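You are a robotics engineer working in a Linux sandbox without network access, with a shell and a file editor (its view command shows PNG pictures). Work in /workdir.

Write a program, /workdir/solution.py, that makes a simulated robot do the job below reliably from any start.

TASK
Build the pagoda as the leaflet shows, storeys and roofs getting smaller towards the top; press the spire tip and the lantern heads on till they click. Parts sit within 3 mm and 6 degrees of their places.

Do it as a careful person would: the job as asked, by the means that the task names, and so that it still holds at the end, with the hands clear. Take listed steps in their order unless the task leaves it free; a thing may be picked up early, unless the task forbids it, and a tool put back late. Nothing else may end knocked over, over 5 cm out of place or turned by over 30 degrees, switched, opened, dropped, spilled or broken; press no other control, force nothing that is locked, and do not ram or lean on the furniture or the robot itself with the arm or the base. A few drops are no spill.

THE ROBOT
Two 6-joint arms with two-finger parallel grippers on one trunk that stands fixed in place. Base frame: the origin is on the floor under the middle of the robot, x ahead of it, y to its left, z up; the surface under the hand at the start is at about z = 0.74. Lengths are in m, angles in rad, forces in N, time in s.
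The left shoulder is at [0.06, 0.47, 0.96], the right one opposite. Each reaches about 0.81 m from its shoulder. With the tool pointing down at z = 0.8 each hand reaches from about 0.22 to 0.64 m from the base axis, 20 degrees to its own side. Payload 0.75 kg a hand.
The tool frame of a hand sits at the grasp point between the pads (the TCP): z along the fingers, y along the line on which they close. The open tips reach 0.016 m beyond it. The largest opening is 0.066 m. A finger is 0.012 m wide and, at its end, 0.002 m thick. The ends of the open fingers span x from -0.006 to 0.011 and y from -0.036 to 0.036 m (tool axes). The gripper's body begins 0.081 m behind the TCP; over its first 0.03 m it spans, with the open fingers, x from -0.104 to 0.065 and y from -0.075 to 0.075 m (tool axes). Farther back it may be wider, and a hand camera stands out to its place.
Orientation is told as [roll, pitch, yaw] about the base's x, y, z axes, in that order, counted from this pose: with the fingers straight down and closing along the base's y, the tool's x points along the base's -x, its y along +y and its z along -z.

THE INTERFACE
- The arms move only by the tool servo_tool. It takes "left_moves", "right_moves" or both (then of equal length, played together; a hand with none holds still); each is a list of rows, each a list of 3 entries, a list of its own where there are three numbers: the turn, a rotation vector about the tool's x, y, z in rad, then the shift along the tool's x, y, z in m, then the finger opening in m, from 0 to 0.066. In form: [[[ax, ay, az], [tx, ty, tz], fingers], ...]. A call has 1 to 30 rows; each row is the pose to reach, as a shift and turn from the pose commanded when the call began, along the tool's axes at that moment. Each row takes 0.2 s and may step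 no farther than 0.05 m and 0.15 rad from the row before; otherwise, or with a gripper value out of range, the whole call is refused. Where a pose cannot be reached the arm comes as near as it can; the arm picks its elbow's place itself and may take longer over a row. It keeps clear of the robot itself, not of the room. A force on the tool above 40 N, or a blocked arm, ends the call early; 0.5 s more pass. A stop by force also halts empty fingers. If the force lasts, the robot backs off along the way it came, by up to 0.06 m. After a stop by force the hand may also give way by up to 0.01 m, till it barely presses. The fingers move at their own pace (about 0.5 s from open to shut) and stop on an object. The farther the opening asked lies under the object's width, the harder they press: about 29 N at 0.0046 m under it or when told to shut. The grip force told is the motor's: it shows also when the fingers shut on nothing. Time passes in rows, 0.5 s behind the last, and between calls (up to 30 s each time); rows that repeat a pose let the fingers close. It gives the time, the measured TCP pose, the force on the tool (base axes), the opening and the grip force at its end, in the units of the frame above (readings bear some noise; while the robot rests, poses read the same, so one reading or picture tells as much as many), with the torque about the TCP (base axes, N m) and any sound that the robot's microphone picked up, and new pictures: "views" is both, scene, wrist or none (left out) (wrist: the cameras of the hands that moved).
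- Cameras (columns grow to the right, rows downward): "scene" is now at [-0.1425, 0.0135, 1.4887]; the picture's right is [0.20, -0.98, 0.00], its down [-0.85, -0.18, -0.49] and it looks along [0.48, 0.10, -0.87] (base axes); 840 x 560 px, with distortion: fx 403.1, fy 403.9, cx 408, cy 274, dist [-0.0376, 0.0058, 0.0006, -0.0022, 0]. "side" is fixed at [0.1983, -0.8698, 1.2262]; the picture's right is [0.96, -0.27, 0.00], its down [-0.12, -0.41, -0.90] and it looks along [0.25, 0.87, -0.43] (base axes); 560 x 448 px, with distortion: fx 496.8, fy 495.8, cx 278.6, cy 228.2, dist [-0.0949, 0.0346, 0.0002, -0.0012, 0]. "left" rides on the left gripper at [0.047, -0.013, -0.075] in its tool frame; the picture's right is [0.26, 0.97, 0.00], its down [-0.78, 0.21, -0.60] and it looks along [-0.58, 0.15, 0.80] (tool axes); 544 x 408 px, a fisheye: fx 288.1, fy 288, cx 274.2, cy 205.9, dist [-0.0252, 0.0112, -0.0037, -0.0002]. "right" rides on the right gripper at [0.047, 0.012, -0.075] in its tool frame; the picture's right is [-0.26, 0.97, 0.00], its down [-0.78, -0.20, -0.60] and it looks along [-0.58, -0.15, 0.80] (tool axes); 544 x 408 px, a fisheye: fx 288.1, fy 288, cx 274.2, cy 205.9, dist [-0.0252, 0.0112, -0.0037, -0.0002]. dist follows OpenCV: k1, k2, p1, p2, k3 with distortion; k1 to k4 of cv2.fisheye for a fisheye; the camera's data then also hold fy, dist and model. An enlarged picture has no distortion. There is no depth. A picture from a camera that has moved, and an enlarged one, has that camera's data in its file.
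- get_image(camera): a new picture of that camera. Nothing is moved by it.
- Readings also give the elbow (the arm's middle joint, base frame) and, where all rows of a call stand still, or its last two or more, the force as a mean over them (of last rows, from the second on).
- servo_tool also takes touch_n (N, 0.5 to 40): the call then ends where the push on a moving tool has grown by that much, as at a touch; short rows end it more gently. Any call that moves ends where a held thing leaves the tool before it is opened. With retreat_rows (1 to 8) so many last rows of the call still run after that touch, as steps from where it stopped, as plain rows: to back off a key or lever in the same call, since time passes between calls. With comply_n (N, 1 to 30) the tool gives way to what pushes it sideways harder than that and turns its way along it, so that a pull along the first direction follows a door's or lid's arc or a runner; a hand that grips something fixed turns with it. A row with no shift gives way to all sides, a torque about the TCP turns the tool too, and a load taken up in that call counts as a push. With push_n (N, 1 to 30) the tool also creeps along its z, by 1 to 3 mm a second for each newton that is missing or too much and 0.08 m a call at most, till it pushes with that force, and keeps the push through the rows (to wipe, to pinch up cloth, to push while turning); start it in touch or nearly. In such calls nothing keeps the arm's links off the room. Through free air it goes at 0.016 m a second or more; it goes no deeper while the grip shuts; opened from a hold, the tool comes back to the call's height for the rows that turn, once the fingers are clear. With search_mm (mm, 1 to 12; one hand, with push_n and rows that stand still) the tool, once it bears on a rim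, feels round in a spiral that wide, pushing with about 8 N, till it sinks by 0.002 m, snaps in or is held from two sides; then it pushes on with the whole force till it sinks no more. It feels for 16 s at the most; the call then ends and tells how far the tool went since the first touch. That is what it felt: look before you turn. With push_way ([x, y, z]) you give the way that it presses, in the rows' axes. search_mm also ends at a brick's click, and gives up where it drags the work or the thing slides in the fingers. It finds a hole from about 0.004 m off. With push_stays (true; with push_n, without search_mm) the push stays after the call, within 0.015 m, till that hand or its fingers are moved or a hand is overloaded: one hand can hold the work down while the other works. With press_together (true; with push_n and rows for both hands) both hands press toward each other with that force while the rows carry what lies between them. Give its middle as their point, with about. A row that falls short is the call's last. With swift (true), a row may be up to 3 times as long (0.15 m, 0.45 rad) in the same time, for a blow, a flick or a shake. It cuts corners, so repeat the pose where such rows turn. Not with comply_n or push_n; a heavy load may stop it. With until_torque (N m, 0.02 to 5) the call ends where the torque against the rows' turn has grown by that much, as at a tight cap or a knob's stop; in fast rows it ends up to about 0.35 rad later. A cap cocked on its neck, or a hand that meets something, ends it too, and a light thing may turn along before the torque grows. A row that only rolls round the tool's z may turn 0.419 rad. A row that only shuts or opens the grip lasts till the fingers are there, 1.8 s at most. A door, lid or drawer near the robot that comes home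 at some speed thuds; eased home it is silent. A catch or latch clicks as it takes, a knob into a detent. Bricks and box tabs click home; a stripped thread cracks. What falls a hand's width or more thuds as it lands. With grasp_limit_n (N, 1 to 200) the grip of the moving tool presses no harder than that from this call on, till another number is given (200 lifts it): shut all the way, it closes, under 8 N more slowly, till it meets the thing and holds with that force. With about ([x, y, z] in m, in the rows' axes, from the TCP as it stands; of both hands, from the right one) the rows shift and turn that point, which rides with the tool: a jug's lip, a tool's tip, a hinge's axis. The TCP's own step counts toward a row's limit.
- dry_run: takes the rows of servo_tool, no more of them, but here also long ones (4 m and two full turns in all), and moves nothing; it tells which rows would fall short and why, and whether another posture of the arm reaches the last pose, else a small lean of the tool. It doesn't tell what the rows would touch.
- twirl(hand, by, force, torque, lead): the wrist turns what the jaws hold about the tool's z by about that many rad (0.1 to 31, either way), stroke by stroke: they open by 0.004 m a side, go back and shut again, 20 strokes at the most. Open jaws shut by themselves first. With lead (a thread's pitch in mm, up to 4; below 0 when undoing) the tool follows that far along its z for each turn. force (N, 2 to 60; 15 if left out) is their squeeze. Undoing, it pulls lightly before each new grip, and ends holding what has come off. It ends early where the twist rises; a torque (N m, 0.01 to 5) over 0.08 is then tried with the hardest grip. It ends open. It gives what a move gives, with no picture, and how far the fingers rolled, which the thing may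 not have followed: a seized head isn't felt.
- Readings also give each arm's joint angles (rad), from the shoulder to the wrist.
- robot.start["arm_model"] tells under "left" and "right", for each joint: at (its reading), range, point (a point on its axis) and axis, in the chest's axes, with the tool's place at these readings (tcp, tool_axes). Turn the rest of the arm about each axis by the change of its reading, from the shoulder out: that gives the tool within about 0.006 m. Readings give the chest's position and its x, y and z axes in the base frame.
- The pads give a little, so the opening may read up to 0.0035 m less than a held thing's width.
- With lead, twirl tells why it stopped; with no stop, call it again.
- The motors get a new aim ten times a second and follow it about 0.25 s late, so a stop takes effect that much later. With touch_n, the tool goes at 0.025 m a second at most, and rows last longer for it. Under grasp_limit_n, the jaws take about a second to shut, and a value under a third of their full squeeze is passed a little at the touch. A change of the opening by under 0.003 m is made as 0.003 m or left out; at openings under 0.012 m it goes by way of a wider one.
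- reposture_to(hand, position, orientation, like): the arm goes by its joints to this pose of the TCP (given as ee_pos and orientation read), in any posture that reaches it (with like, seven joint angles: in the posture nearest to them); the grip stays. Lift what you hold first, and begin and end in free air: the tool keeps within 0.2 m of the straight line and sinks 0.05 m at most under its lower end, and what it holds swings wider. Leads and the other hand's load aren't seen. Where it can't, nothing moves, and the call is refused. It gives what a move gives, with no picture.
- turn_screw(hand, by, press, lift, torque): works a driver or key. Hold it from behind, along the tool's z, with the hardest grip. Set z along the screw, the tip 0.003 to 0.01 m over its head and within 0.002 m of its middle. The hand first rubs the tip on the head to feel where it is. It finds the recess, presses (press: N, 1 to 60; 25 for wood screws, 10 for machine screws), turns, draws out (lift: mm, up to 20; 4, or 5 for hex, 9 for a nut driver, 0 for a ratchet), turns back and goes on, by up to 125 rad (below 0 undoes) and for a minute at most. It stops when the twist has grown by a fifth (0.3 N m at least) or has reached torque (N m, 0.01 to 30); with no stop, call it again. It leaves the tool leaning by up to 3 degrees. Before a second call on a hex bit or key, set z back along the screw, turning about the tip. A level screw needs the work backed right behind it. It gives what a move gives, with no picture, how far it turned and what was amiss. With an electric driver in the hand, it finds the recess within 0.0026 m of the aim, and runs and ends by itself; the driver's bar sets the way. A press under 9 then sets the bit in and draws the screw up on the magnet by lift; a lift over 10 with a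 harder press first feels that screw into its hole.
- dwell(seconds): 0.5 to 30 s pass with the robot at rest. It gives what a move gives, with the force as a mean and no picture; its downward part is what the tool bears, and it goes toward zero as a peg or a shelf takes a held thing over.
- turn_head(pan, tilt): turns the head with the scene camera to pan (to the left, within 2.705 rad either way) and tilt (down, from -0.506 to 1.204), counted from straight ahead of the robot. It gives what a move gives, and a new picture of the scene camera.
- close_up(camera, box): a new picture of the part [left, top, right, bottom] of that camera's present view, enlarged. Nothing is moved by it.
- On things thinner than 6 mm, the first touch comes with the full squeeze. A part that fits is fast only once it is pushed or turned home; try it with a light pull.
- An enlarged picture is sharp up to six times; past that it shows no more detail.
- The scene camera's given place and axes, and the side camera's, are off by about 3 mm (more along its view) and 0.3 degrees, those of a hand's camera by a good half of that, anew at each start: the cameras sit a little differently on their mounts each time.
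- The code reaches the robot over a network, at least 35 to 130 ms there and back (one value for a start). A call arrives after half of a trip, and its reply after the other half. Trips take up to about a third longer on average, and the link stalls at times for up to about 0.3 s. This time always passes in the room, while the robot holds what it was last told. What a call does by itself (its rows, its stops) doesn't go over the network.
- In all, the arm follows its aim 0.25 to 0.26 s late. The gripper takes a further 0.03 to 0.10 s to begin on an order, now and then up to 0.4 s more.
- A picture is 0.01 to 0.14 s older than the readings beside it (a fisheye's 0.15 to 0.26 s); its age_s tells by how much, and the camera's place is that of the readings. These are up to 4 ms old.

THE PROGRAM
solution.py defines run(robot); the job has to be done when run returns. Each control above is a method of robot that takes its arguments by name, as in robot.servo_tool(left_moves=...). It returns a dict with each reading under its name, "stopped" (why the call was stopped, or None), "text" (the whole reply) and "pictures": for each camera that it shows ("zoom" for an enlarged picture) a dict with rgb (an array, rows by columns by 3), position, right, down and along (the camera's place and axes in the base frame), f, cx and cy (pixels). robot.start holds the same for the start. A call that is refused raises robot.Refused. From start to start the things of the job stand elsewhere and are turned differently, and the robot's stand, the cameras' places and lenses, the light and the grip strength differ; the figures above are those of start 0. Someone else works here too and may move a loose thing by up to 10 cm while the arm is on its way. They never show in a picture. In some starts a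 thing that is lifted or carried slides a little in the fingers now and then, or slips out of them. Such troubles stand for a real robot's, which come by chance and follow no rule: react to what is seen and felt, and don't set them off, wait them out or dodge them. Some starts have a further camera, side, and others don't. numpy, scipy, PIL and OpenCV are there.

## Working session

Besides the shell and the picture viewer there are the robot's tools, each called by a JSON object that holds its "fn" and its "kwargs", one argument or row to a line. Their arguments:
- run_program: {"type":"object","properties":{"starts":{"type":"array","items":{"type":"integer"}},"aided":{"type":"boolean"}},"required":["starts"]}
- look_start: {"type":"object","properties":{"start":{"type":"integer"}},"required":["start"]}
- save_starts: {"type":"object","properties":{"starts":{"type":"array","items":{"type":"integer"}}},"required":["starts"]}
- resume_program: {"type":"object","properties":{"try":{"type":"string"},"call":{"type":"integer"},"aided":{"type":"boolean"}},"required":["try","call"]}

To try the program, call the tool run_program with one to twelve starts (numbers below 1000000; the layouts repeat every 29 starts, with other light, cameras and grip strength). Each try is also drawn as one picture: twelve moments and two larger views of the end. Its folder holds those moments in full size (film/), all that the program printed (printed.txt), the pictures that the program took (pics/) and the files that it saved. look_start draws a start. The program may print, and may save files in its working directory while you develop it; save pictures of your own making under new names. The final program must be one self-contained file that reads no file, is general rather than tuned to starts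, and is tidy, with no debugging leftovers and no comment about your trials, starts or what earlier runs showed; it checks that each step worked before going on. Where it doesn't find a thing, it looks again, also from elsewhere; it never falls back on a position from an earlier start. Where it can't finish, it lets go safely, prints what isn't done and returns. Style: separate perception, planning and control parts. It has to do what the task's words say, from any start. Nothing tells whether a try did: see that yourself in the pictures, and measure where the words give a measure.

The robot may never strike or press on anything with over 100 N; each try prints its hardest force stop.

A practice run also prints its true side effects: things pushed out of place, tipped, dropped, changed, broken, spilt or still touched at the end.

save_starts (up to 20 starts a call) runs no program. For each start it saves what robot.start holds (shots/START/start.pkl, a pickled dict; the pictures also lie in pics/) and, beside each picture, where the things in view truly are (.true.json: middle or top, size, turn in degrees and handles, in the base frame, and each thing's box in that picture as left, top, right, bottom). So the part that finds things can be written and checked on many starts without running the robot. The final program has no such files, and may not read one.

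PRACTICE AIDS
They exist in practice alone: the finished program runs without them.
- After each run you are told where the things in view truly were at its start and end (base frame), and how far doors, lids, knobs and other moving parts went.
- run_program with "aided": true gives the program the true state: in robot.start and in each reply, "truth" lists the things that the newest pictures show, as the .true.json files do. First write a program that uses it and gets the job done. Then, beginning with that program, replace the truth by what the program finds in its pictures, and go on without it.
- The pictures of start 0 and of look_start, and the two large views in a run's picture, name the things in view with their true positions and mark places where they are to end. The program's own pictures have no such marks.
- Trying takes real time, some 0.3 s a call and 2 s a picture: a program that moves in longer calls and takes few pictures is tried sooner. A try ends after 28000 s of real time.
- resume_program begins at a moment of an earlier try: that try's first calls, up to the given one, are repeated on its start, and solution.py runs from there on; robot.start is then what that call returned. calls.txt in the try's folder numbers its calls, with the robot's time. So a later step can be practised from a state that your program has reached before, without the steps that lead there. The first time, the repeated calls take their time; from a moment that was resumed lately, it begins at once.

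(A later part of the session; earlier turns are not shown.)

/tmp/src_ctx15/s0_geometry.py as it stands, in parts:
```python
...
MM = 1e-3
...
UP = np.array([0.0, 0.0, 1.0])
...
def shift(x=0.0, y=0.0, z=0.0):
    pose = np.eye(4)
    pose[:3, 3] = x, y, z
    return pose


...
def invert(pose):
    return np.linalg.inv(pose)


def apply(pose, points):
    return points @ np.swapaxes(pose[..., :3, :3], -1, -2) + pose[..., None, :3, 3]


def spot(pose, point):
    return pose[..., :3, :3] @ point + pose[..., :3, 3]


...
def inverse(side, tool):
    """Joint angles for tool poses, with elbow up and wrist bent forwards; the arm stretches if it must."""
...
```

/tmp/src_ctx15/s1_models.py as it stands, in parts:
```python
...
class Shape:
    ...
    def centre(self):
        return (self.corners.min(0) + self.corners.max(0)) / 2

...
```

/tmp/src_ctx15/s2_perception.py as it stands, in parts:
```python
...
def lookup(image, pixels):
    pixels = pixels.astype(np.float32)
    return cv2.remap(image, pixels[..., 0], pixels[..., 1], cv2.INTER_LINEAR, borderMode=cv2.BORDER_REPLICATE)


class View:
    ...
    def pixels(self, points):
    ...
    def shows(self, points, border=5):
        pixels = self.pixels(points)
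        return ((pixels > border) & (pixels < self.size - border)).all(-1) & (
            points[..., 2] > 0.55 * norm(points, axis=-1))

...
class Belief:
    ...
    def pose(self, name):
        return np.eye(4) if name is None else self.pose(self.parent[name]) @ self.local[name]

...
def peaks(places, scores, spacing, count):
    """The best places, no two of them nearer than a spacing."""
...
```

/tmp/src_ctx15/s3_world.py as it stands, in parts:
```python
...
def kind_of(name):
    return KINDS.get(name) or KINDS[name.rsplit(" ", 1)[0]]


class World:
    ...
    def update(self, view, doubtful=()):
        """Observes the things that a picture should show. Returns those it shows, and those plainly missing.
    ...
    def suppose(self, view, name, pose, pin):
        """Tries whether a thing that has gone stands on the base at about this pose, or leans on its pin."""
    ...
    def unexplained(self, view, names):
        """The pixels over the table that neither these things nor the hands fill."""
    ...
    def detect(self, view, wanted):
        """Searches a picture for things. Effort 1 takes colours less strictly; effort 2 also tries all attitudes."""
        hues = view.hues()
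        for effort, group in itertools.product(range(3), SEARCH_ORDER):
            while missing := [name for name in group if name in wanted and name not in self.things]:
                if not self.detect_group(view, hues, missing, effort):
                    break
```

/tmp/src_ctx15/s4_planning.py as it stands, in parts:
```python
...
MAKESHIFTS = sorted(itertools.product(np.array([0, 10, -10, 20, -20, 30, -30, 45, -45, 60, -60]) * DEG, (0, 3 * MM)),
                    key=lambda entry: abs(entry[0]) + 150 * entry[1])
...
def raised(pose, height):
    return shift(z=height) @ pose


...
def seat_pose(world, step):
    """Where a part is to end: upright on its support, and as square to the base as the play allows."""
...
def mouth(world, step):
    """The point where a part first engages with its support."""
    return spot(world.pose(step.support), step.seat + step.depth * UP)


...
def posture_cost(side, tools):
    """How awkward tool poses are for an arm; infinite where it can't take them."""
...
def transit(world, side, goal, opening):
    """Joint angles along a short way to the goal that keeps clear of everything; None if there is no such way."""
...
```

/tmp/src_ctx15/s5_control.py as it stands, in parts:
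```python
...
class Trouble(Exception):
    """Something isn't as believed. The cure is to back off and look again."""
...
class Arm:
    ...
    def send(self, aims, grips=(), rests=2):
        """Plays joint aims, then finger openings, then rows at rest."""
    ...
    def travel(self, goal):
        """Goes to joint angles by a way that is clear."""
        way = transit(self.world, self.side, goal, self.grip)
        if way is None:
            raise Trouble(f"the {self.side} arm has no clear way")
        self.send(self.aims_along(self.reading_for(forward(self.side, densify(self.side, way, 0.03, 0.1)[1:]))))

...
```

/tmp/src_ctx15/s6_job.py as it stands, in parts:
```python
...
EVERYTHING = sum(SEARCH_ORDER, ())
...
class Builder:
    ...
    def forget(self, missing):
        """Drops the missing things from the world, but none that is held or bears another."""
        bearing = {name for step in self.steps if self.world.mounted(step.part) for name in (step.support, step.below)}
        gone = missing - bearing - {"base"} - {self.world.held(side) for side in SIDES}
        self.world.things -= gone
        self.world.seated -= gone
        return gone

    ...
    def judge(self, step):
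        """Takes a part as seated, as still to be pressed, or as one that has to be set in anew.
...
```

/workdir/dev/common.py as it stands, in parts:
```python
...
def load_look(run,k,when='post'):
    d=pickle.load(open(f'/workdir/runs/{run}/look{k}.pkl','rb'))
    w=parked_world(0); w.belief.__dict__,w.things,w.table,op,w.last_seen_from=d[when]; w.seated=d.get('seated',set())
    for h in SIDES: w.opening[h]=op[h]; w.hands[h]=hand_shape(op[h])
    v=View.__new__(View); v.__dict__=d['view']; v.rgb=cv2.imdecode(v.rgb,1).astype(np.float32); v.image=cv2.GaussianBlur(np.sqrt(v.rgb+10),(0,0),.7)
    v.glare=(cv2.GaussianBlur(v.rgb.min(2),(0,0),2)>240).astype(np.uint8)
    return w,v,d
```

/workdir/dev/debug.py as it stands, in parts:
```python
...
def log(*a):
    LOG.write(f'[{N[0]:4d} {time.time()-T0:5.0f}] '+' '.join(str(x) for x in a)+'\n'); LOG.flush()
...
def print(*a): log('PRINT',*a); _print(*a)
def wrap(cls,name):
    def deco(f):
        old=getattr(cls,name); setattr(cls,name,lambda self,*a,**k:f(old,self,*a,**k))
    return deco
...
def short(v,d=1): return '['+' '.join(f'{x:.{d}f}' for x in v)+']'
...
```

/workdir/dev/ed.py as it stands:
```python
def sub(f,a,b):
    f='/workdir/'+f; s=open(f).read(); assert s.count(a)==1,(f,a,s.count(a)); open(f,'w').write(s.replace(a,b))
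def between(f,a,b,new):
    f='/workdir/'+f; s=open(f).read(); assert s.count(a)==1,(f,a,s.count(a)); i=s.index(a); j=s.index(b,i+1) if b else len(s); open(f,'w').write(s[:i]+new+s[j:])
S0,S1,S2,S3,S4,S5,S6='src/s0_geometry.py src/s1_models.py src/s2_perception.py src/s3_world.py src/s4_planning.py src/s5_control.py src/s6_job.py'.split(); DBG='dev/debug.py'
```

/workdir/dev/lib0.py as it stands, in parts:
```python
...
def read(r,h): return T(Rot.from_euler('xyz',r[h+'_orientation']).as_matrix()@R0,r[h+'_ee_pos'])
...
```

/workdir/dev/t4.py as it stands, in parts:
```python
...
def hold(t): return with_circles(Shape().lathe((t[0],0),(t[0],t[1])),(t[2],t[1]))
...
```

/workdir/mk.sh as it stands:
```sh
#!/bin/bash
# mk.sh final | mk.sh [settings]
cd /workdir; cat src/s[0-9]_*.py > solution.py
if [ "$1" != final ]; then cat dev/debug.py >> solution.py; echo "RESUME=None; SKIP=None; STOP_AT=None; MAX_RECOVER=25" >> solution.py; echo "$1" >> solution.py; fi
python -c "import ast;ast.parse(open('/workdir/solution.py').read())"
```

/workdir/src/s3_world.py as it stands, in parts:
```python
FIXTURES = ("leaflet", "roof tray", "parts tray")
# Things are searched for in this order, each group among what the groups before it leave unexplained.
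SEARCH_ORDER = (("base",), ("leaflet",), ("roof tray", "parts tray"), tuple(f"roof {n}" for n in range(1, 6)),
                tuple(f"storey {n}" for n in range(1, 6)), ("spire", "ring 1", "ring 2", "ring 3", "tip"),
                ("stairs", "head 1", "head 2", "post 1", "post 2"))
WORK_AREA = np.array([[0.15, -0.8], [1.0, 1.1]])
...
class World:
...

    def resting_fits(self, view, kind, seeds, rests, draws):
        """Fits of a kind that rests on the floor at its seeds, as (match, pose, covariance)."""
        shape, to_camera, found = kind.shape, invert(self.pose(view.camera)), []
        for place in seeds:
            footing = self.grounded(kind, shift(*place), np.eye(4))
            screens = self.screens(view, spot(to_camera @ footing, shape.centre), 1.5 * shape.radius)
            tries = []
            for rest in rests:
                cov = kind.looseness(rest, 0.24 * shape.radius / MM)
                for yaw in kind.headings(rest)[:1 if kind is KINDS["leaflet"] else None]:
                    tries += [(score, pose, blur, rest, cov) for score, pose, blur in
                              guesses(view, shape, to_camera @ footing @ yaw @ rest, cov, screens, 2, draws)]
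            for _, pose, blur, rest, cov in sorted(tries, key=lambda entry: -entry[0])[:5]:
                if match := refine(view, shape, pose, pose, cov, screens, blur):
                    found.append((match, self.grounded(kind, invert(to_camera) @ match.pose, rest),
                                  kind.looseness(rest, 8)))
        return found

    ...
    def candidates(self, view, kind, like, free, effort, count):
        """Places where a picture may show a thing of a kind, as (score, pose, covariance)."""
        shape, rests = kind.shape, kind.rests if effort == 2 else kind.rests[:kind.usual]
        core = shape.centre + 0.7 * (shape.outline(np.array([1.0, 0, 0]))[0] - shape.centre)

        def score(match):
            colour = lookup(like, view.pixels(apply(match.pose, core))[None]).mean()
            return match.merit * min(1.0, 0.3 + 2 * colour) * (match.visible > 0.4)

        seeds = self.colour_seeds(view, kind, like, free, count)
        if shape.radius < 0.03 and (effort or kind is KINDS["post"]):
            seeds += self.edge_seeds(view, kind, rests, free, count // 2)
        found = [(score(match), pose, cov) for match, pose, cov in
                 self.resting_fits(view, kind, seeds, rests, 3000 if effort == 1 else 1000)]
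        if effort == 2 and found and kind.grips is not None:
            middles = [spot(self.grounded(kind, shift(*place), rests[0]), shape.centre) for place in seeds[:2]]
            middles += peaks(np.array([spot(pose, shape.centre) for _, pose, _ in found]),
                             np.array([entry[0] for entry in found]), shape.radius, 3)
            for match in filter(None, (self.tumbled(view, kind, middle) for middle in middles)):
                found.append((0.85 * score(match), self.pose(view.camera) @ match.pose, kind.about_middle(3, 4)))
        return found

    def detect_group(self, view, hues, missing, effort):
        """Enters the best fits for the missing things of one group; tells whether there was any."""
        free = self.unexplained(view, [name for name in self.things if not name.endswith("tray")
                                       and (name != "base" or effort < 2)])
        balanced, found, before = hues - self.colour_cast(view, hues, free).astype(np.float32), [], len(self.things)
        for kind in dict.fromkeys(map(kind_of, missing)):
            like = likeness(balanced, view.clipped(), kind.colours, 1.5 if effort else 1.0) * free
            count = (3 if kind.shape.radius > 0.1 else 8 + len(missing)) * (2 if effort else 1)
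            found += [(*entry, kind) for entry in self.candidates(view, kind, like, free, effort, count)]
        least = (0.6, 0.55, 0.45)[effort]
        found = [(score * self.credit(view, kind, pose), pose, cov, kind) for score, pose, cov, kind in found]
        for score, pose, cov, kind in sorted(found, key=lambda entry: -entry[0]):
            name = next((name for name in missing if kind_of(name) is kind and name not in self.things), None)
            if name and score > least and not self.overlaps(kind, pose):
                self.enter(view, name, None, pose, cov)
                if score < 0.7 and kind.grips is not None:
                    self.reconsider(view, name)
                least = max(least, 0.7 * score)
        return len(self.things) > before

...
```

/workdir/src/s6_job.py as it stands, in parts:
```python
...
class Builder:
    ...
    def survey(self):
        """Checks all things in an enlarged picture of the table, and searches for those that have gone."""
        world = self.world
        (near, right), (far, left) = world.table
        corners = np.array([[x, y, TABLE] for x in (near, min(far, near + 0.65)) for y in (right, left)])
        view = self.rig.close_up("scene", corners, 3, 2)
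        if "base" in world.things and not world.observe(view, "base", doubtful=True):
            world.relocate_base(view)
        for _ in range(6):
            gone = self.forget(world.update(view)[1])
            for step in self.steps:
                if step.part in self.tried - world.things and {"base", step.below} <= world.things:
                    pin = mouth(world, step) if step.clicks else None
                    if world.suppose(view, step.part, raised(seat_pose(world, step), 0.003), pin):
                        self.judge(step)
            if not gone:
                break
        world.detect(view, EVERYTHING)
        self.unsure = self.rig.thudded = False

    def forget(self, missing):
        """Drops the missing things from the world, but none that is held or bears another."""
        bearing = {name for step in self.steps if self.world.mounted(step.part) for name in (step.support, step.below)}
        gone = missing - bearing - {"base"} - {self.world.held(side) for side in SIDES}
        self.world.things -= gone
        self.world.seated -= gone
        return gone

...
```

```bash
cd /workdir && cat > /tmp/e.py <<'EOF'
exec(open('/workdir/dev/ed.py').read())
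sub(S3,'''    def resting_fits(self''','''    def perches(self, view, kind, like):
        """Where a fallen thing may have its middle: on top of the tower, or on a roof that shows its colour."""
        tower = sorted((name for name in self.seated if kind_of(name).folds == 4), key=lambda n: self.pose(n)[2, 3])
        height = 0.02 + min(kind.shape.centre[2], kind.width / 2)
        found = [spot(self.pose(name), height * UP) for name in tower[-1:] if kind.folds == 4]
        grid = np.array([[x * MM, y * MM, height] for x in range(-48, 49, 3) for y in range(-48, 49, 3)])
        for name in sorted(self.things.intersection(ROOFS) - set(tower[:-1])) if kind.colours[0] in VIVID else ():
            points = apply(self.pose(name), grid)
            seen = apply(invert(self.pose(view.camera)), points)
            around = seen[:, None] + 0.3 * kind.width * np.array(list(itertools.product((-1, 0, 1), repeat=3)))
            score = lookup(like, view.pixels(around)).mean(1) * view.shows(seen)
            found += peaks(points[score > 0.15], score[score > 0.15], 0.5 * kind.shape.radius, 3)
        return found

    def resting_fits(self''')
sub(S3,'''FIXTURES = ("leaflet", "roof tray", "parts tray")
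''','''FIXTURES, ROOFS = ("leaflet", "roof tray", "parts tray"), tuple(f"roof {n}" for n in range(1, 6))
VIVID = ("red", "gold")  # the colours that stand out on a roof
''')
sub(S3,'''("roof tray", "parts tray"), tuple(f"roof {n}" for n in range(1, 6)),
                tuple(f"storey {n}" for n in range(1, 6)), ("spire", "ring 1", "ring 2", "ring 3", "tip"),
                ("stairs",''','''("roof tray", "parts tray"), ROOFS, tuple(f"storey {n}" for n in range(1, 6)),
                ("spire", "ring 1", "ring 2", "ring 3", "tip"), ("stairs",''')
sub(S3,'''        if effort == 2 and found and kind.grips is not None:
''','''        if effort == 2 and kind.grips is not None:
''')
sub(S3,'''np.array([entry[0] for entry in found]), shape.radius, 3)
''','''np.array([entry[0] for entry in found]), shape.radius, 3) + self.perches(view, kind, like)
''')
sub(S3,'''        free = self.unexplained(view, [name for name in self.things if not name.endswith("tray")
                                       and (name != "base" or effort < 2)])
''','''        grounds = {"roof tray", "parts tray"}
        if effort == 2:
            grounds |= {"base", *ROOFS} if kind_of(missing[0]).colours[0] in VIVID else {"base"}
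        free = self.unexplained(view, self.things - grounds)
''')
between(S6,'        for _ in range(6):\n            gone = self.forget','    def forget(','''        if self.take_stock(view, set(world.seated)):
            self.take_stock(view, set())
        self.unsure = self.rig.thudded = False

    def take_stock(self, view, spared):
        """Finds missing things anew. Returns the spared ones that seem missing, as a fallen part may just hide them."""
        world = self.world
        for _ in range(6):
            missing = world.update(view)[1]
            gone = self.forget(missing - spared)
            for step in self.steps:
                if step.part in self.tried - world.things and {"base", step.below} <= world.things:
                    pin = mouth(world, step) if step.clicks else None
                    if world.suppose(view, step.part, raised(seat_pose(world, step), 0.003), pin):
                        self.judge(step)
            if not gone:
                break
        world.detect(view, EVERYTHING)
        return missing & spared

''')
EOF
python /tmp/e.py; awk 'length>120' src/*.py
cat > dev/inj3.py <<'EOF'
DROPPED=set(); RNG=[]
@wrap(Builder,'mount')
def _(old,s,step,hold):
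    w=s.world; arm=s.arms[hold.side]
    if not RNG: RNG.append(np.random.default_rng(int(abs(w.pose('base')[0,3])*1e7)))
    if step.part not in DROPPED:
        DROPPED.add(step.part)
        if RNG[0].random()<DROP_P:
            s.tried.add(step.part); a=RNG[0].random()*6.28; r=RNG[0].random()*.035
            goal=shift(r*np.cos(a),r*np.sin(a),step.depth+.02+.012*RNG[0].random())@seat_pose(w,step)@hold.grip
            if np.isfinite(posture_cost(arm.side,goal)) and transit(w,arm.side,inverse(arm.side,goal),arm.grip) is not None:
                arm.travel(inverse(arm.side,goal))
                arm.send([],[min(kind_of(step.part).width+.006,.066)]*3+[0]*3)
                log('INJECT drop',step.part,short(w.pose(step.part)[:3,3]*1e3,0),'off %.0f'%(r*1e3))
                raise Trouble('injected drop')
    old(s,step,hold)
EOF
cat > /tmp/f.py <<'EOF'
exec(open('/workdir/dev/common.py').read())
w,v,d=load_look('041_start176',60,'post'); t=time.time(); w.detect(v,EVERYTHING); print(time.time()-t,[n for n in EVERYTHING if n not in w.things]); P=w.pose('roof 1'); print(spot(P,kind_of('roof 1').shape.centre),P[2,:3]); print(w.update(v)[1])
EOF
python /tmp/f.py
```

```text
15.1635160446167 []
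[0.442 0.103 0.811] [-0.2   -0.011  0.98 ]
set()
```

```bash
cd /workdir && ./mk.sh "DROP_P=0.4; MAX_RECOVER=40; SKIP=('stairs','post','head')
$(cat dev/inj3.py)"
```

```text
(no output)
```

{"fn": "run_program", "kwargs": {
  "starts": [203,211,216,220,226,215]
}}

```text
start 203: the program ran to its end; ended at 1351 s after 642 calls; force stops 0; side effects: pagoda spire on the floor; picture: runs/042_start203/film.png
truly, at the start (base frame, m): pagoda base middle [0.401, 0.021, 0.76], turned 69.0 degrees; stone stairs middle [0.33, -0.15, 0.761], turned -90.0 degrees; first storey middle [0.55, -0.32, 0.758], turned -90.0 degrees; first roof middle [0.581, 0.22, 0.762], turned 17.0 degrees; second storey middle [0.475, -0.15, 0.758], turned -90.0 degrees; second roof middle [0.418, 0.208, 0.762], turned -90.0 degrees; third storey middle [0.597, -0.413, 0.752], turned -47.0 degrees; third roof middle [0.595, 0.362, 0.762], turned -2.0 degrees; fourth storey middle [0.543, -0.207, 0.758], turned -92.0 degrees; fourth roof middle [0.331, 0.44, 0.757], turned -36.0 degrees; fifth storey middle [0.695, -0.262, 0.752], turned -74.0 degrees; fifth roof middle [0.452, 0.385, 0.765], turned -65.0 degrees; spire middle [0.475, -0.325, 0.777], turned -90.0 degrees; spire ring middle [0.302, -0.193, 0.752], turned 103.0 degrees; spire ring middle [0.461, -0.403, 0.746], turned -48.0 degrees; spire ring middle [0.425, -0.257, 0.752], turned 98.0 degrees
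truly, at the end (base frame, m): pagoda base middle [0.401, 0.019, 0.76], turned 69.0 degrees; stone stairs middle [0.33, -0.15, 0.761], turned -90.0 degrees; first storey middle [0.377, 0.028, 0.784], turned -111.0 degrees; first roof middle [0.377, 0.028, 0.804], turned -21.0 degrees; second storey middle [0.377, 0.028, 0.821], turned -111.0 degrees; second roof middle [0.378, 0.028, 0.842], turned 159.0 degrees; third storey middle [0.377, 0.028, 0.859], turned -21.0 degrees; third roof middle [0.378, 0.028, 0.879], turned -21.0 degrees; fourth storey middle [0.378, 0.027, 0.896], turned -21.0 degrees; fourth roof middle [0.378, 0.028, 0.916], turned 69.0 degrees; fifth storey middle [0.378, 0.028, 0.934], turned -21.0 degrees; fifth roof middle [0.377, 0.028, 0.956], turned -111.0 degrees; spire middle [-0.121, 0.334, 0.004], turned -154.0 degrees; spire ring middle [0.302, -0.193, 0.752], turned 103.0 degrees; spire ring middle [0.461, -0.403, 0.746], turned -48.0 degrees; spire ring middle [0.425, -0.257, 0.752], turned 98.0 degrees
Trouble: injected drop.
Trouble: injected drop.
Trouble: injected drop.
Trouble: injected drop.
Trouble: injected drop.
Trouble: the fingers didn't close on the spire.
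Trouble: the spire isn't as it was.
Trouble: the left arm was stopped: stopped in row 9 (left hand): the held thing left the tool; the commanded pose is now the measured one.
Trouble: the spire isn't as it was.
Trouble: the spire isn't as it was.
Not done: spire, ring 1, ring 2, ring 3, tip.
calls 642 looks 108 real 2089s cpu 459s

start 211: the program ran to its end; ended at 1246 s after 388 calls; force stops 0; side effects: none; picture: runs/042_start211/film.png
truly, at the start (base frame, m): pagoda base middle [0.38, 0.265, 0.76], turned -85.0 degrees; stone stairs middle [0.301, 0.067, 0.761], turned -27.0 degrees; first storey middle [0.609, -0.07, 0.752], turned 147.0 degrees; first roof middle [0.519, 0.468, 0.762], turned -85.0 degrees; second storey middle [0.392, -0.158, 0.752], turned -140.0 degrees; second roof middle [0.38, 0.452, 0.762], turned -85.0 degrees; third storey middle [0.435, 0.017, 0.758], turned 13.0 degrees; third roof middle [0.516, 0.615, 0.762], turned -85.0 degrees; fourth storey middle [0.5, 0.1, 0.758], turned -90.0 degrees; fourth roof middle [0.293, 0.595, 0.762], turned -85.0 degrees; fifth storey middle [0.516, 0.03, 0.758], turned -85.0 degrees; fifth roof middle [0.402, 0.605, 0.765], turned -85.0 degrees; spire middle [0.425, -0.075, 0.777], turned -90.0 degrees; spire ring middle [0.383, 0.114, 0.752], turned 72.0 degrees; spire ring middle [0.35, 0.045, 0.752], turned -90.0 degrees; spire ring middle [0.279, -0.059, 0.752], turned -151.0 degrees
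truly, at the end (base frame, m): pagoda base middle [0.379, 0.266, 0.76], turned -85.0 degrees; stone stairs middle [0.301, 0.067, 0.761], turned -27.0 degrees; first storey middle [0.405, 0.268, 0.784], turned 5.0 degrees; first roof middle [0.405, 0.268, 0.804], turned -85.0 degrees; second storey middle [0.405, 0.268, 0.821], turned 5.0 degrees; second roof middle [0.412, 0.248, 0.85], turned -86.0 degrees; third storey middle [0.435, 0.017, 0.758], turned 13.0 degrees; third roof middle [0.516, 0.615, 0.762], turned -85.0 degrees; fourth storey middle [0.5, 0.1, 0.758], turned -90.0 degrees; fourth roof middle [0.293, 0.595, 0.762], turned -85.0 degrees; fifth storey middle [0.516, 0.03, 0.758], turned -85.0 degrees; fifth roof middle [0.402, 0.605, 0.765], turned -85.0 degrees; spire middle [0.425, -0.075, 0.777], turned -90.0 degrees; spire ring middle [0.383, 0.114, 0.752], turned 72.0 degrees; spire ring middle [0.35, 0.045, 0.752], turned -90.0 degrees; spire ring middle [0.279, -0.059, 0.752], turned -151.0 degrees
Trouble: injected drop.
Trouble: the left hand has met something.
Trouble: the left hand has met something.
Trouble: injected drop.
Trouble: injected drop.
Trouble: the storey 1 can't be found.
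Trouble: the storey 1 can't be found.
Not done: storey 1, roof 1, storey 2, roof 2, storey 3, roof 3, storey 4, roof 4, storey 5, roof 5, spire, ring 1, ring 2, ring 3, tip.
calls 388 looks 74 real 2119s cpu 784s

start 216: the program ran to its end; ended at 1247 s after 706 calls; force stops 0; side effects: none; picture: runs/042_start216/film.png
truly, at the start (base frame, m): pagoda base middle [0.455, 0.009, 0.76], turned -96.0 degrees; stone stairs middle [0.33, -0.15, 0.761], turned -90.0 degrees; first storey middle [0.55, -0.32, 0.758], turned -90.0 degrees; first roof middle [0.551, 0.203, 0.762], turned -90.0 degrees; second storey middle [0.459, -0.176, 0.758], turned -69.0 degrees; second roof middle [0.412, 0.198, 0.762], turned -90.0 degrees; third storey middle [0.554, -0.412, 0.752], turned -125.0 degrees; third roof middle [0.56, 0.349, 0.762], turned -90.0 degrees; fourth storey middle [0.559, -0.179, 0.758], turned -79.0 degrees; fourth roof middle [0.328, 0.325, 0.762], turned 105.0 degrees; fifth storey middle [0.708, -0.268, 0.752], turned 57.0 degrees; fifth roof middle [0.446, 0.348, 0.765], turned -90.0 degrees; spire middle [0.475, -0.325, 0.777], turned -90.0 degrees; spire ring middle [0.4, -0.15, 0.752], turned -90.0 degrees; spire ring middle [0.452, -0.404, 0.746], turned -107.0 degrees; spire ring middle [0.481, -0.278, 0.752], turned 134.0 degrees
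truly, at the end (base frame, m): pagoda base middle [0.455, 0.009, 0.76], turned -96.0 degrees; stone stairs middle [0.33, -0.15, 0.761], turned -90.0 degrees; first storey middle [0.48, 0.007, 0.784], turned -96.0 degrees; first roof middle [0.48, 0.007, 0.804], turned -6.0 degrees; second storey middle [0.479, 0.007, 0.821], turned -95.0 degrees; second roof middle [0.479, 0.008, 0.842], turned 85.0 degrees; third storey middle [0.479, 0.008, 0.859], turned 84.0 degrees; third roof middle [0.479, 0.008, 0.879], turned -6.0 degrees; fourth storey middle [0.479, 0.008, 0.896], turned -5.0 degrees; fourth roof middle [0.479, 0.008, 0.916], turned -5.0 degrees; fifth storey middle [0.479, 0.008, 0.933], turned 85.0 degrees; fifth roof middle [0.479, 0.008, 0.956], turned 85.0 degrees; spire middle [0.479, 0.008, 0.99], turned 95.0 degrees; spire ring middle [0.479, 0.008, 0.981], turned 168.0 degrees; spire ring middle [0.48, 0.008, 1.005], turned -160.0 degrees; spire ring middle [0.479, 0.008, 0.993], turned 49.0 degrees
Trouble: injected drop.
Trouble: injected drop.
The pagoda is built.
calls 706 looks 117 real 1815s cpu 211s

start 220: the program ran to its end; ended at 1817 s after 751 calls; force stops 0; side effects: none; picture: runs/042_start220/film.png
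truly, at the start (base frame, m): pagoda base middle [0.374, 0.255, 0.76], turned -93.0 degrees; stone stairs middle [0.273, 0.081, 0.761], turned -83.0 degrees; first storey middle [0.511, -0.044, 0.758], turned -11.0 degrees; first roof middle [0.515, 0.446, 0.762], turned 0.0 degrees; second storey middle [0.425, 0.1, 0.758], turned -90.0 degrees; second roof middle [0.321, 0.44, 0.762], turned -100.0 degrees; third storey middle [0.425, 0.015, 0.758], turned -90.0 degrees; third roof middle [0.519, 0.59, 0.762], turned -94.0 degrees; fourth storey middle [0.498, 0.042, 0.758], turned -103.0 degrees; fourth roof middle [0.296, 0.623, 0.762], turned -73.0 degrees; fifth storey middle [0.618, -0.032, 0.752], turned -140.0 degrees; fifth roof middle [0.405, 0.599, 0.765], turned -94.0 degrees; spire middle [0.425, -0.075, 0.777], turned -90.0 degrees; spire ring middle [0.35, 0.1, 0.752], turned -90.0 degrees; spire ring middle [0.371, 0.045, 0.752], turned 96.0 degrees; spire ring middle [0.35, -0.01, 0.752], turned -90.0 degrees
truly, at the end (base frame, m): pagoda base middle [0.374, 0.256, 0.76], turned -93.0 degrees; stone stairs middle [0.273, 0.081, 0.761], turned -83.0 degrees; first storey middle [0.398, 0.255, 0.784], turned 177.0 degrees; first roof middle [0.398, 0.255, 0.801], turned 177.0 degrees; second storey middle [0.398, 0.255, 0.821], turned 87.0 degrees; second roof middle [0.395, 0.365, 0.799], turned 176.0 degrees; third storey middle [0.396, 0.382, 0.791], turned -94.0 degrees; third roof middle [0.398, 0.398, 0.78], turned -94.0 degrees; fourth storey middle [0.487, 0.575, 0.758], turned -31.0 degrees; fourth roof middle [0.296, 0.623, 0.762], turned -73.0 degrees; fifth storey middle [0.618, -0.032, 0.752], turned -140.0 degrees; fifth roof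 middle [0.405, 0.599, 0.765], turned -94.0 degrees; spire middle [0.425, -0.075, 0.777], turned -90.0 degrees; spire ring middle [0.35, 0.1, 0.752], turned -90.0 degrees; spire ring middle [0.371, 0.045, 0.752], turned 96.0 degrees; spire ring middle [0.35, -0.01, 0.752], turned -90.0 degrees
Trouble: injected drop.
Trouble: injected drop.
Trouble: injected drop.
Trouble: the left arm was stopped: stopped in row 6 (left hand): the held thing left the tool; the commanded pose is now the measured one.
Trouble: injected drop.
Trouble: injected drop.
Trouble: the storey 1 isn't as it was.
Trouble: the storey 1 isn't as it was.
Trouble: the roof 3 isn't as it was.
Trouble: the fingers didn't close on the roof 2.
Trouble: the fingers didn't close on the roof 1.
Trouble: the roof 2 isn't as it was.
Trouble: the roof 2 can't be found.
Not done: roof 2, storey 3, roof 3, storey 4, roof 4, storey 5, roof 5, spire, ring 1, ring 2, ring 3, tip.
calls 751 looks 157 real 2972s cpu 1131s

start 226: the program ran to its end; ended at 1545 s after 877 calls; force stops 0; side effects: none; picture: runs/042_start226/film.png
truly, at the start (base frame, m): pagoda base middle [0.384, 0.058, 0.76], turned -85.0 degrees; stone stairs middle [0.302, -0.359, 0.755], turned 179.0 degrees; first storey middle [0.558, -0.208, 0.758], turned -131.0 degrees; first roof middle [0.581, 0.281, 0.762], turned -168.0 degrees; second storey middle [0.475, -0.1, 0.758], turned -90.0 degrees; second roof middle [0.433, 0.258, 0.762], turned -158.0 degrees; third storey middle [0.332, -0.126, 0.758], turned -62.0 degrees; third roof middle [0.67, 0.403, 0.756], turned 174.0 degrees; fourth storey middle [0.653, -0.21, 0.752], turned 7.0 degrees; fourth roof middle [0.329, 0.395, 0.762], turned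 -83.0 degrees; fifth storey middle [0.574, -0.126, 0.758], turned -5.0 degrees; fifth roof middle [0.487, 0.426, 0.765], turned 161.0 degrees; spire middle [0.475, -0.275, 0.777], turned -90.0 degrees; spire ring middle [0.469, -0.158, 0.752], turned -40.0 degrees; spire ring middle [0.414, -0.16, 0.752], turned -42.0 degrees; spire ring middle [0.365, -0.226, 0.752], turned -144.0 degrees
truly, at the end (base frame, m): pagoda base middle [0.384, 0.059, 0.76], turned -85.0 degrees; stone stairs middle [0.302, -0.359, 0.755], turned 179.0 degrees; first storey middle [0.409, 0.06, 0.784], turned 5.0 degrees; first roof middle [0.409, 0.06, 0.804], turned -85.0 degrees; second storey middle [0.409, 0.06, 0.821], turned 5.0 degrees; second roof middle [0.409, 0.061, 0.839], turned 5.0 degrees; third storey middle [0.409, 0.061, 0.859], turned 95.0 degrees; third roof middle [0.409, 0.061, 0.879], turned 95.0 degrees; fourth storey middle [0.409, 0.061, 0.896], turned 94.0 degrees; fourth roof middle [0.409, 0.061, 0.916], turned 94.0 degrees; fifth storey middle [0.409, 0.061, 0.933], turned 94.0 degrees; fifth roof middle [0.409, 0.061, 0.956], turned 4.0 degrees; spire middle [0.408, 0.062, 0.99], turned -119.0 degrees; spire ring middle [0.408, 0.062, 0.993], turned -95.0 degrees; spire ring middle [0.408, 0.062, 0.981], turned -2.0 degrees; spire ring middle [0.408, 0.062, 1.005], turned -175.0 degrees
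Trouble: injected drop.
Trouble: the left hand has met something.
Trouble: no grip brings the roof 2 to its seat.
Trouble: the left hand has met something.
Trouble: no grip brings the roof 2 to its seat.
The pagoda is built.
calls 877 looks 136 real 2108s cpu 233s

start 215: the program ran to its end; ended at 1364 s after 788 calls; force stops 0; side effects: none; picture: runs/042_start215/film.png
truly, at the start (base frame, m): pagoda base middle [0.413, 0.245, 0.76], turned -90.0 degrees; stone stairs middle [0.28, 0.1, 0.761], turned -90.0 degrees; first storey middle [0.5, -0.07, 0.758], turned -90.0 degrees; first roof middle [0.5, 0.449, 0.762], turned 98.0 degrees; second storey middle [0.425, 0.1, 0.758], turned -90.0 degrees; second roof middle [0.364, 0.465, 0.762], turned -86.0 degrees; third storey middle [0.408, 0.03, 0.758], turned -173.0 degrees; third roof middle [0.541, 0.579, 0.762], turned -97.0 degrees; fourth storey middle [0.5, 0.1, 0.758], turned -90.0 degrees; fourth roof middle [0.271, 0.68, 0.757], turned -3.0 degrees; fifth storey middle [0.521, 0.026, 0.758], turned -60.0 degrees; fifth roof middle [0.384, 0.595, 0.765], turned 93.0 degrees; spire middle [0.425, -0.075, 0.777], turned -90.0 degrees; spire ring middle [0.351, 0.068, 0.752], turned -100.0 degrees; spire ring middle [0.517, -0.151, 0.746], turned -70.0 degrees; spire ring middle [0.316, 0.001, 0.752], turned 15.0 degrees
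truly, at the end (base frame, m): pagoda base middle [0.413, 0.245, 0.76], turned -90.0 degrees; stone stairs middle [0.28, 0.1, 0.761], turned -90.0 degrees; first storey middle [0.439, 0.245, 0.784], turned 90.0 degrees; first roof middle [0.438, 0.245, 0.804], turned 90.0 degrees; second storey middle [0.439, 0.245, 0.821], turned 0.0 degrees; second roof middle [0.439, 0.245, 0.842], turned 180.0 degrees; third storey middle [0.439, 0.245, 0.859], turned -90.0 degrees; third roof middle [0.439, 0.245, 0.879], turned 90.0 degrees; fourth storey middle [0.439, 0.245, 0.896], turned 0.0 degrees; fourth roof middle [0.44, 0.245, 0.916], turned 90.0 degrees; fifth storey middle [0.44, 0.245, 0.933], turned -90.0 degrees; fifth roof middle [0.44, 0.244, 0.956], turned 0.0 degrees; spire middle [0.44, 0.244, 0.99], turned -88.0 degrees; spire ring middle [0.44, 0.245, 0.981], turned 142.0 degrees; spire ring middle [0.44, 0.245, 1.005], turned -97.0 degrees; spire ring middle [0.44, 0.245, 0.993], turned 22.0 degrees
Trouble: the storey 2 isn't as it was.
Trouble: injected drop.
Trouble: injected drop.
Trouble: the fingers didn't close on the tip.
Trouble: the fingers didn't close on the tip.
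The pagoda is built.
calls 788 looks 140 real 2129s cpu 376s
```

```bash
cd /workdir; ls; ls -d */ | head -50; wc -l src/*; cat mk.sh; ls tries 2>/dev/null | tail -10
```

```text
dev
mk.sh
pics
runs
shots
solution.py
src
start0
dev/
pics/
runs/
shots/
src/
start0/
   119 src/s0_geometry.py
   322 src/s1_models.py
   333 src/s2_perception.py
   503 src/s3_world.py
   485 src/s4_planning.py
   239 src/s5_control.py
   475 src/s6_job.py
  2476 total
#!/bin/bash
# mk.sh final | mk.sh [settings]
cd /workdir; cat src/s[0-9]_*.py > solution.py
if [ "$1" != final ]; then cat dev/debug.py >> solution.py; echo "RESUME=None; SKIP=None; STOP_AT=None; MAX_RECOVER=25" >> solution.py; echo "$1" >> solution.py; fi
python -c "import ast;ast.parse(open('/workdir/solution.py').read())"
```

```bash
cd /workdir; cat dev/lg.sh; cat dev/lk.py; cat dev/at.py; cat dev/inj3.py
```

```text
#!/bin/bash
# lg.sh run [width] [regex]
grep -v -e "look[0-9]* " -e "REPLY None ..stops so" /workdir/runs/$1/log.txt | grep -E "${3:-.}" | cut -c1-${2:-300}
# lk.py run cols look[:name[:half[:dots]]] ...
exec(open('/workdir/dev/common.py').read())
ims=[]
for a in sys.argv[3:]:
    p=a.split(':'); w,v,d=load_look(sys.argv[1],int(p[0]))
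    if len(p)>1 and p[1]:
        half=int(p[2]) if len(p)>2 else 68; im=crop(w,v,p[1].replace('_',' '),half=half,scale=max(1,round(272/half)),names=sorted(w.things),dots=len(p)<4)
    else: im=overlay(w,v,label=False,names=['base'] if len(p)>3 else None) if len(p)<4 else v.rgb.astype(np.uint8)
    cv2.putText(im,p[0],(5,20),0,.7,(255,255,0),2); ims.append(im)
save(ims,int(sys.argv[2]))
# at.py cols run:call:x,y,z[:half] ...  first look at or after that call
exec(open('/workdir/dev/common.py').read())
import re
ims=[]
for a in sys.argv[2:]:
    run,n,p,*h=a.split(':'); L=open(f'/workdir/runs/{run}/log.txt').read()
    k,c=next((int(k),c) for m,k,c in re.findall(r'\[ *(\d+) +\d+\] +look(\d+) (\w+)',L) if int(m)>=int(n))
    w,v,d=load_look(run,k); half=int(h[0]) if h else 100
    im=cv2.resize(crop(w,v,point=np.array(eval(p))*MM,half=half,scale=max(1,round(200/half)),dots=len(h)>1),(400,400)); cv2.putText(im,f'{run[-3:]} {n} look{k}',(5,20),0,.6,(255,255,0),2); ims.append(im)
save(ims,int(sys.argv[1]))
DROPPED=set(); RNG=[]
@wrap(Builder,'mount')
def _(old,s,step,hold):
    w=s.world; arm=s.arms[hold.side]
    if not RNG: RNG.append(np.random.default_rng(int(abs(w.pose('base')[0,3])*1e7)))
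    if step.part not in DROPPED:
        DROPPED.add(step.part)
        if RNG[0].random()<DROP_P:
            s.tried.add(step.part); a=RNG[0].random()*6.28; r=RNG[0].random()*.035
            goal=shift(r*np.cos(a),r*np.sin(a),step.depth+.02+.012*RNG[0].random())@seat_pose(w,step)@hold.grip
            if np.isfinite(posture_cost(arm.side,goal)) and transit(w,arm.side,inverse(arm.side,goal),arm.grip) is not None:
                arm.travel(inverse(arm.side,goal))
                arm.send([],[min(kind_of(step.part).width+.006,.066)]*3+[0]*3)
                log('INJECT drop',step.part,short(w.pose(step.part)[:3,3]*1e3,0),'off %.0f'%(r*1e3))
                raise Trouble('injected drop')
    old(s,step,hold)
```

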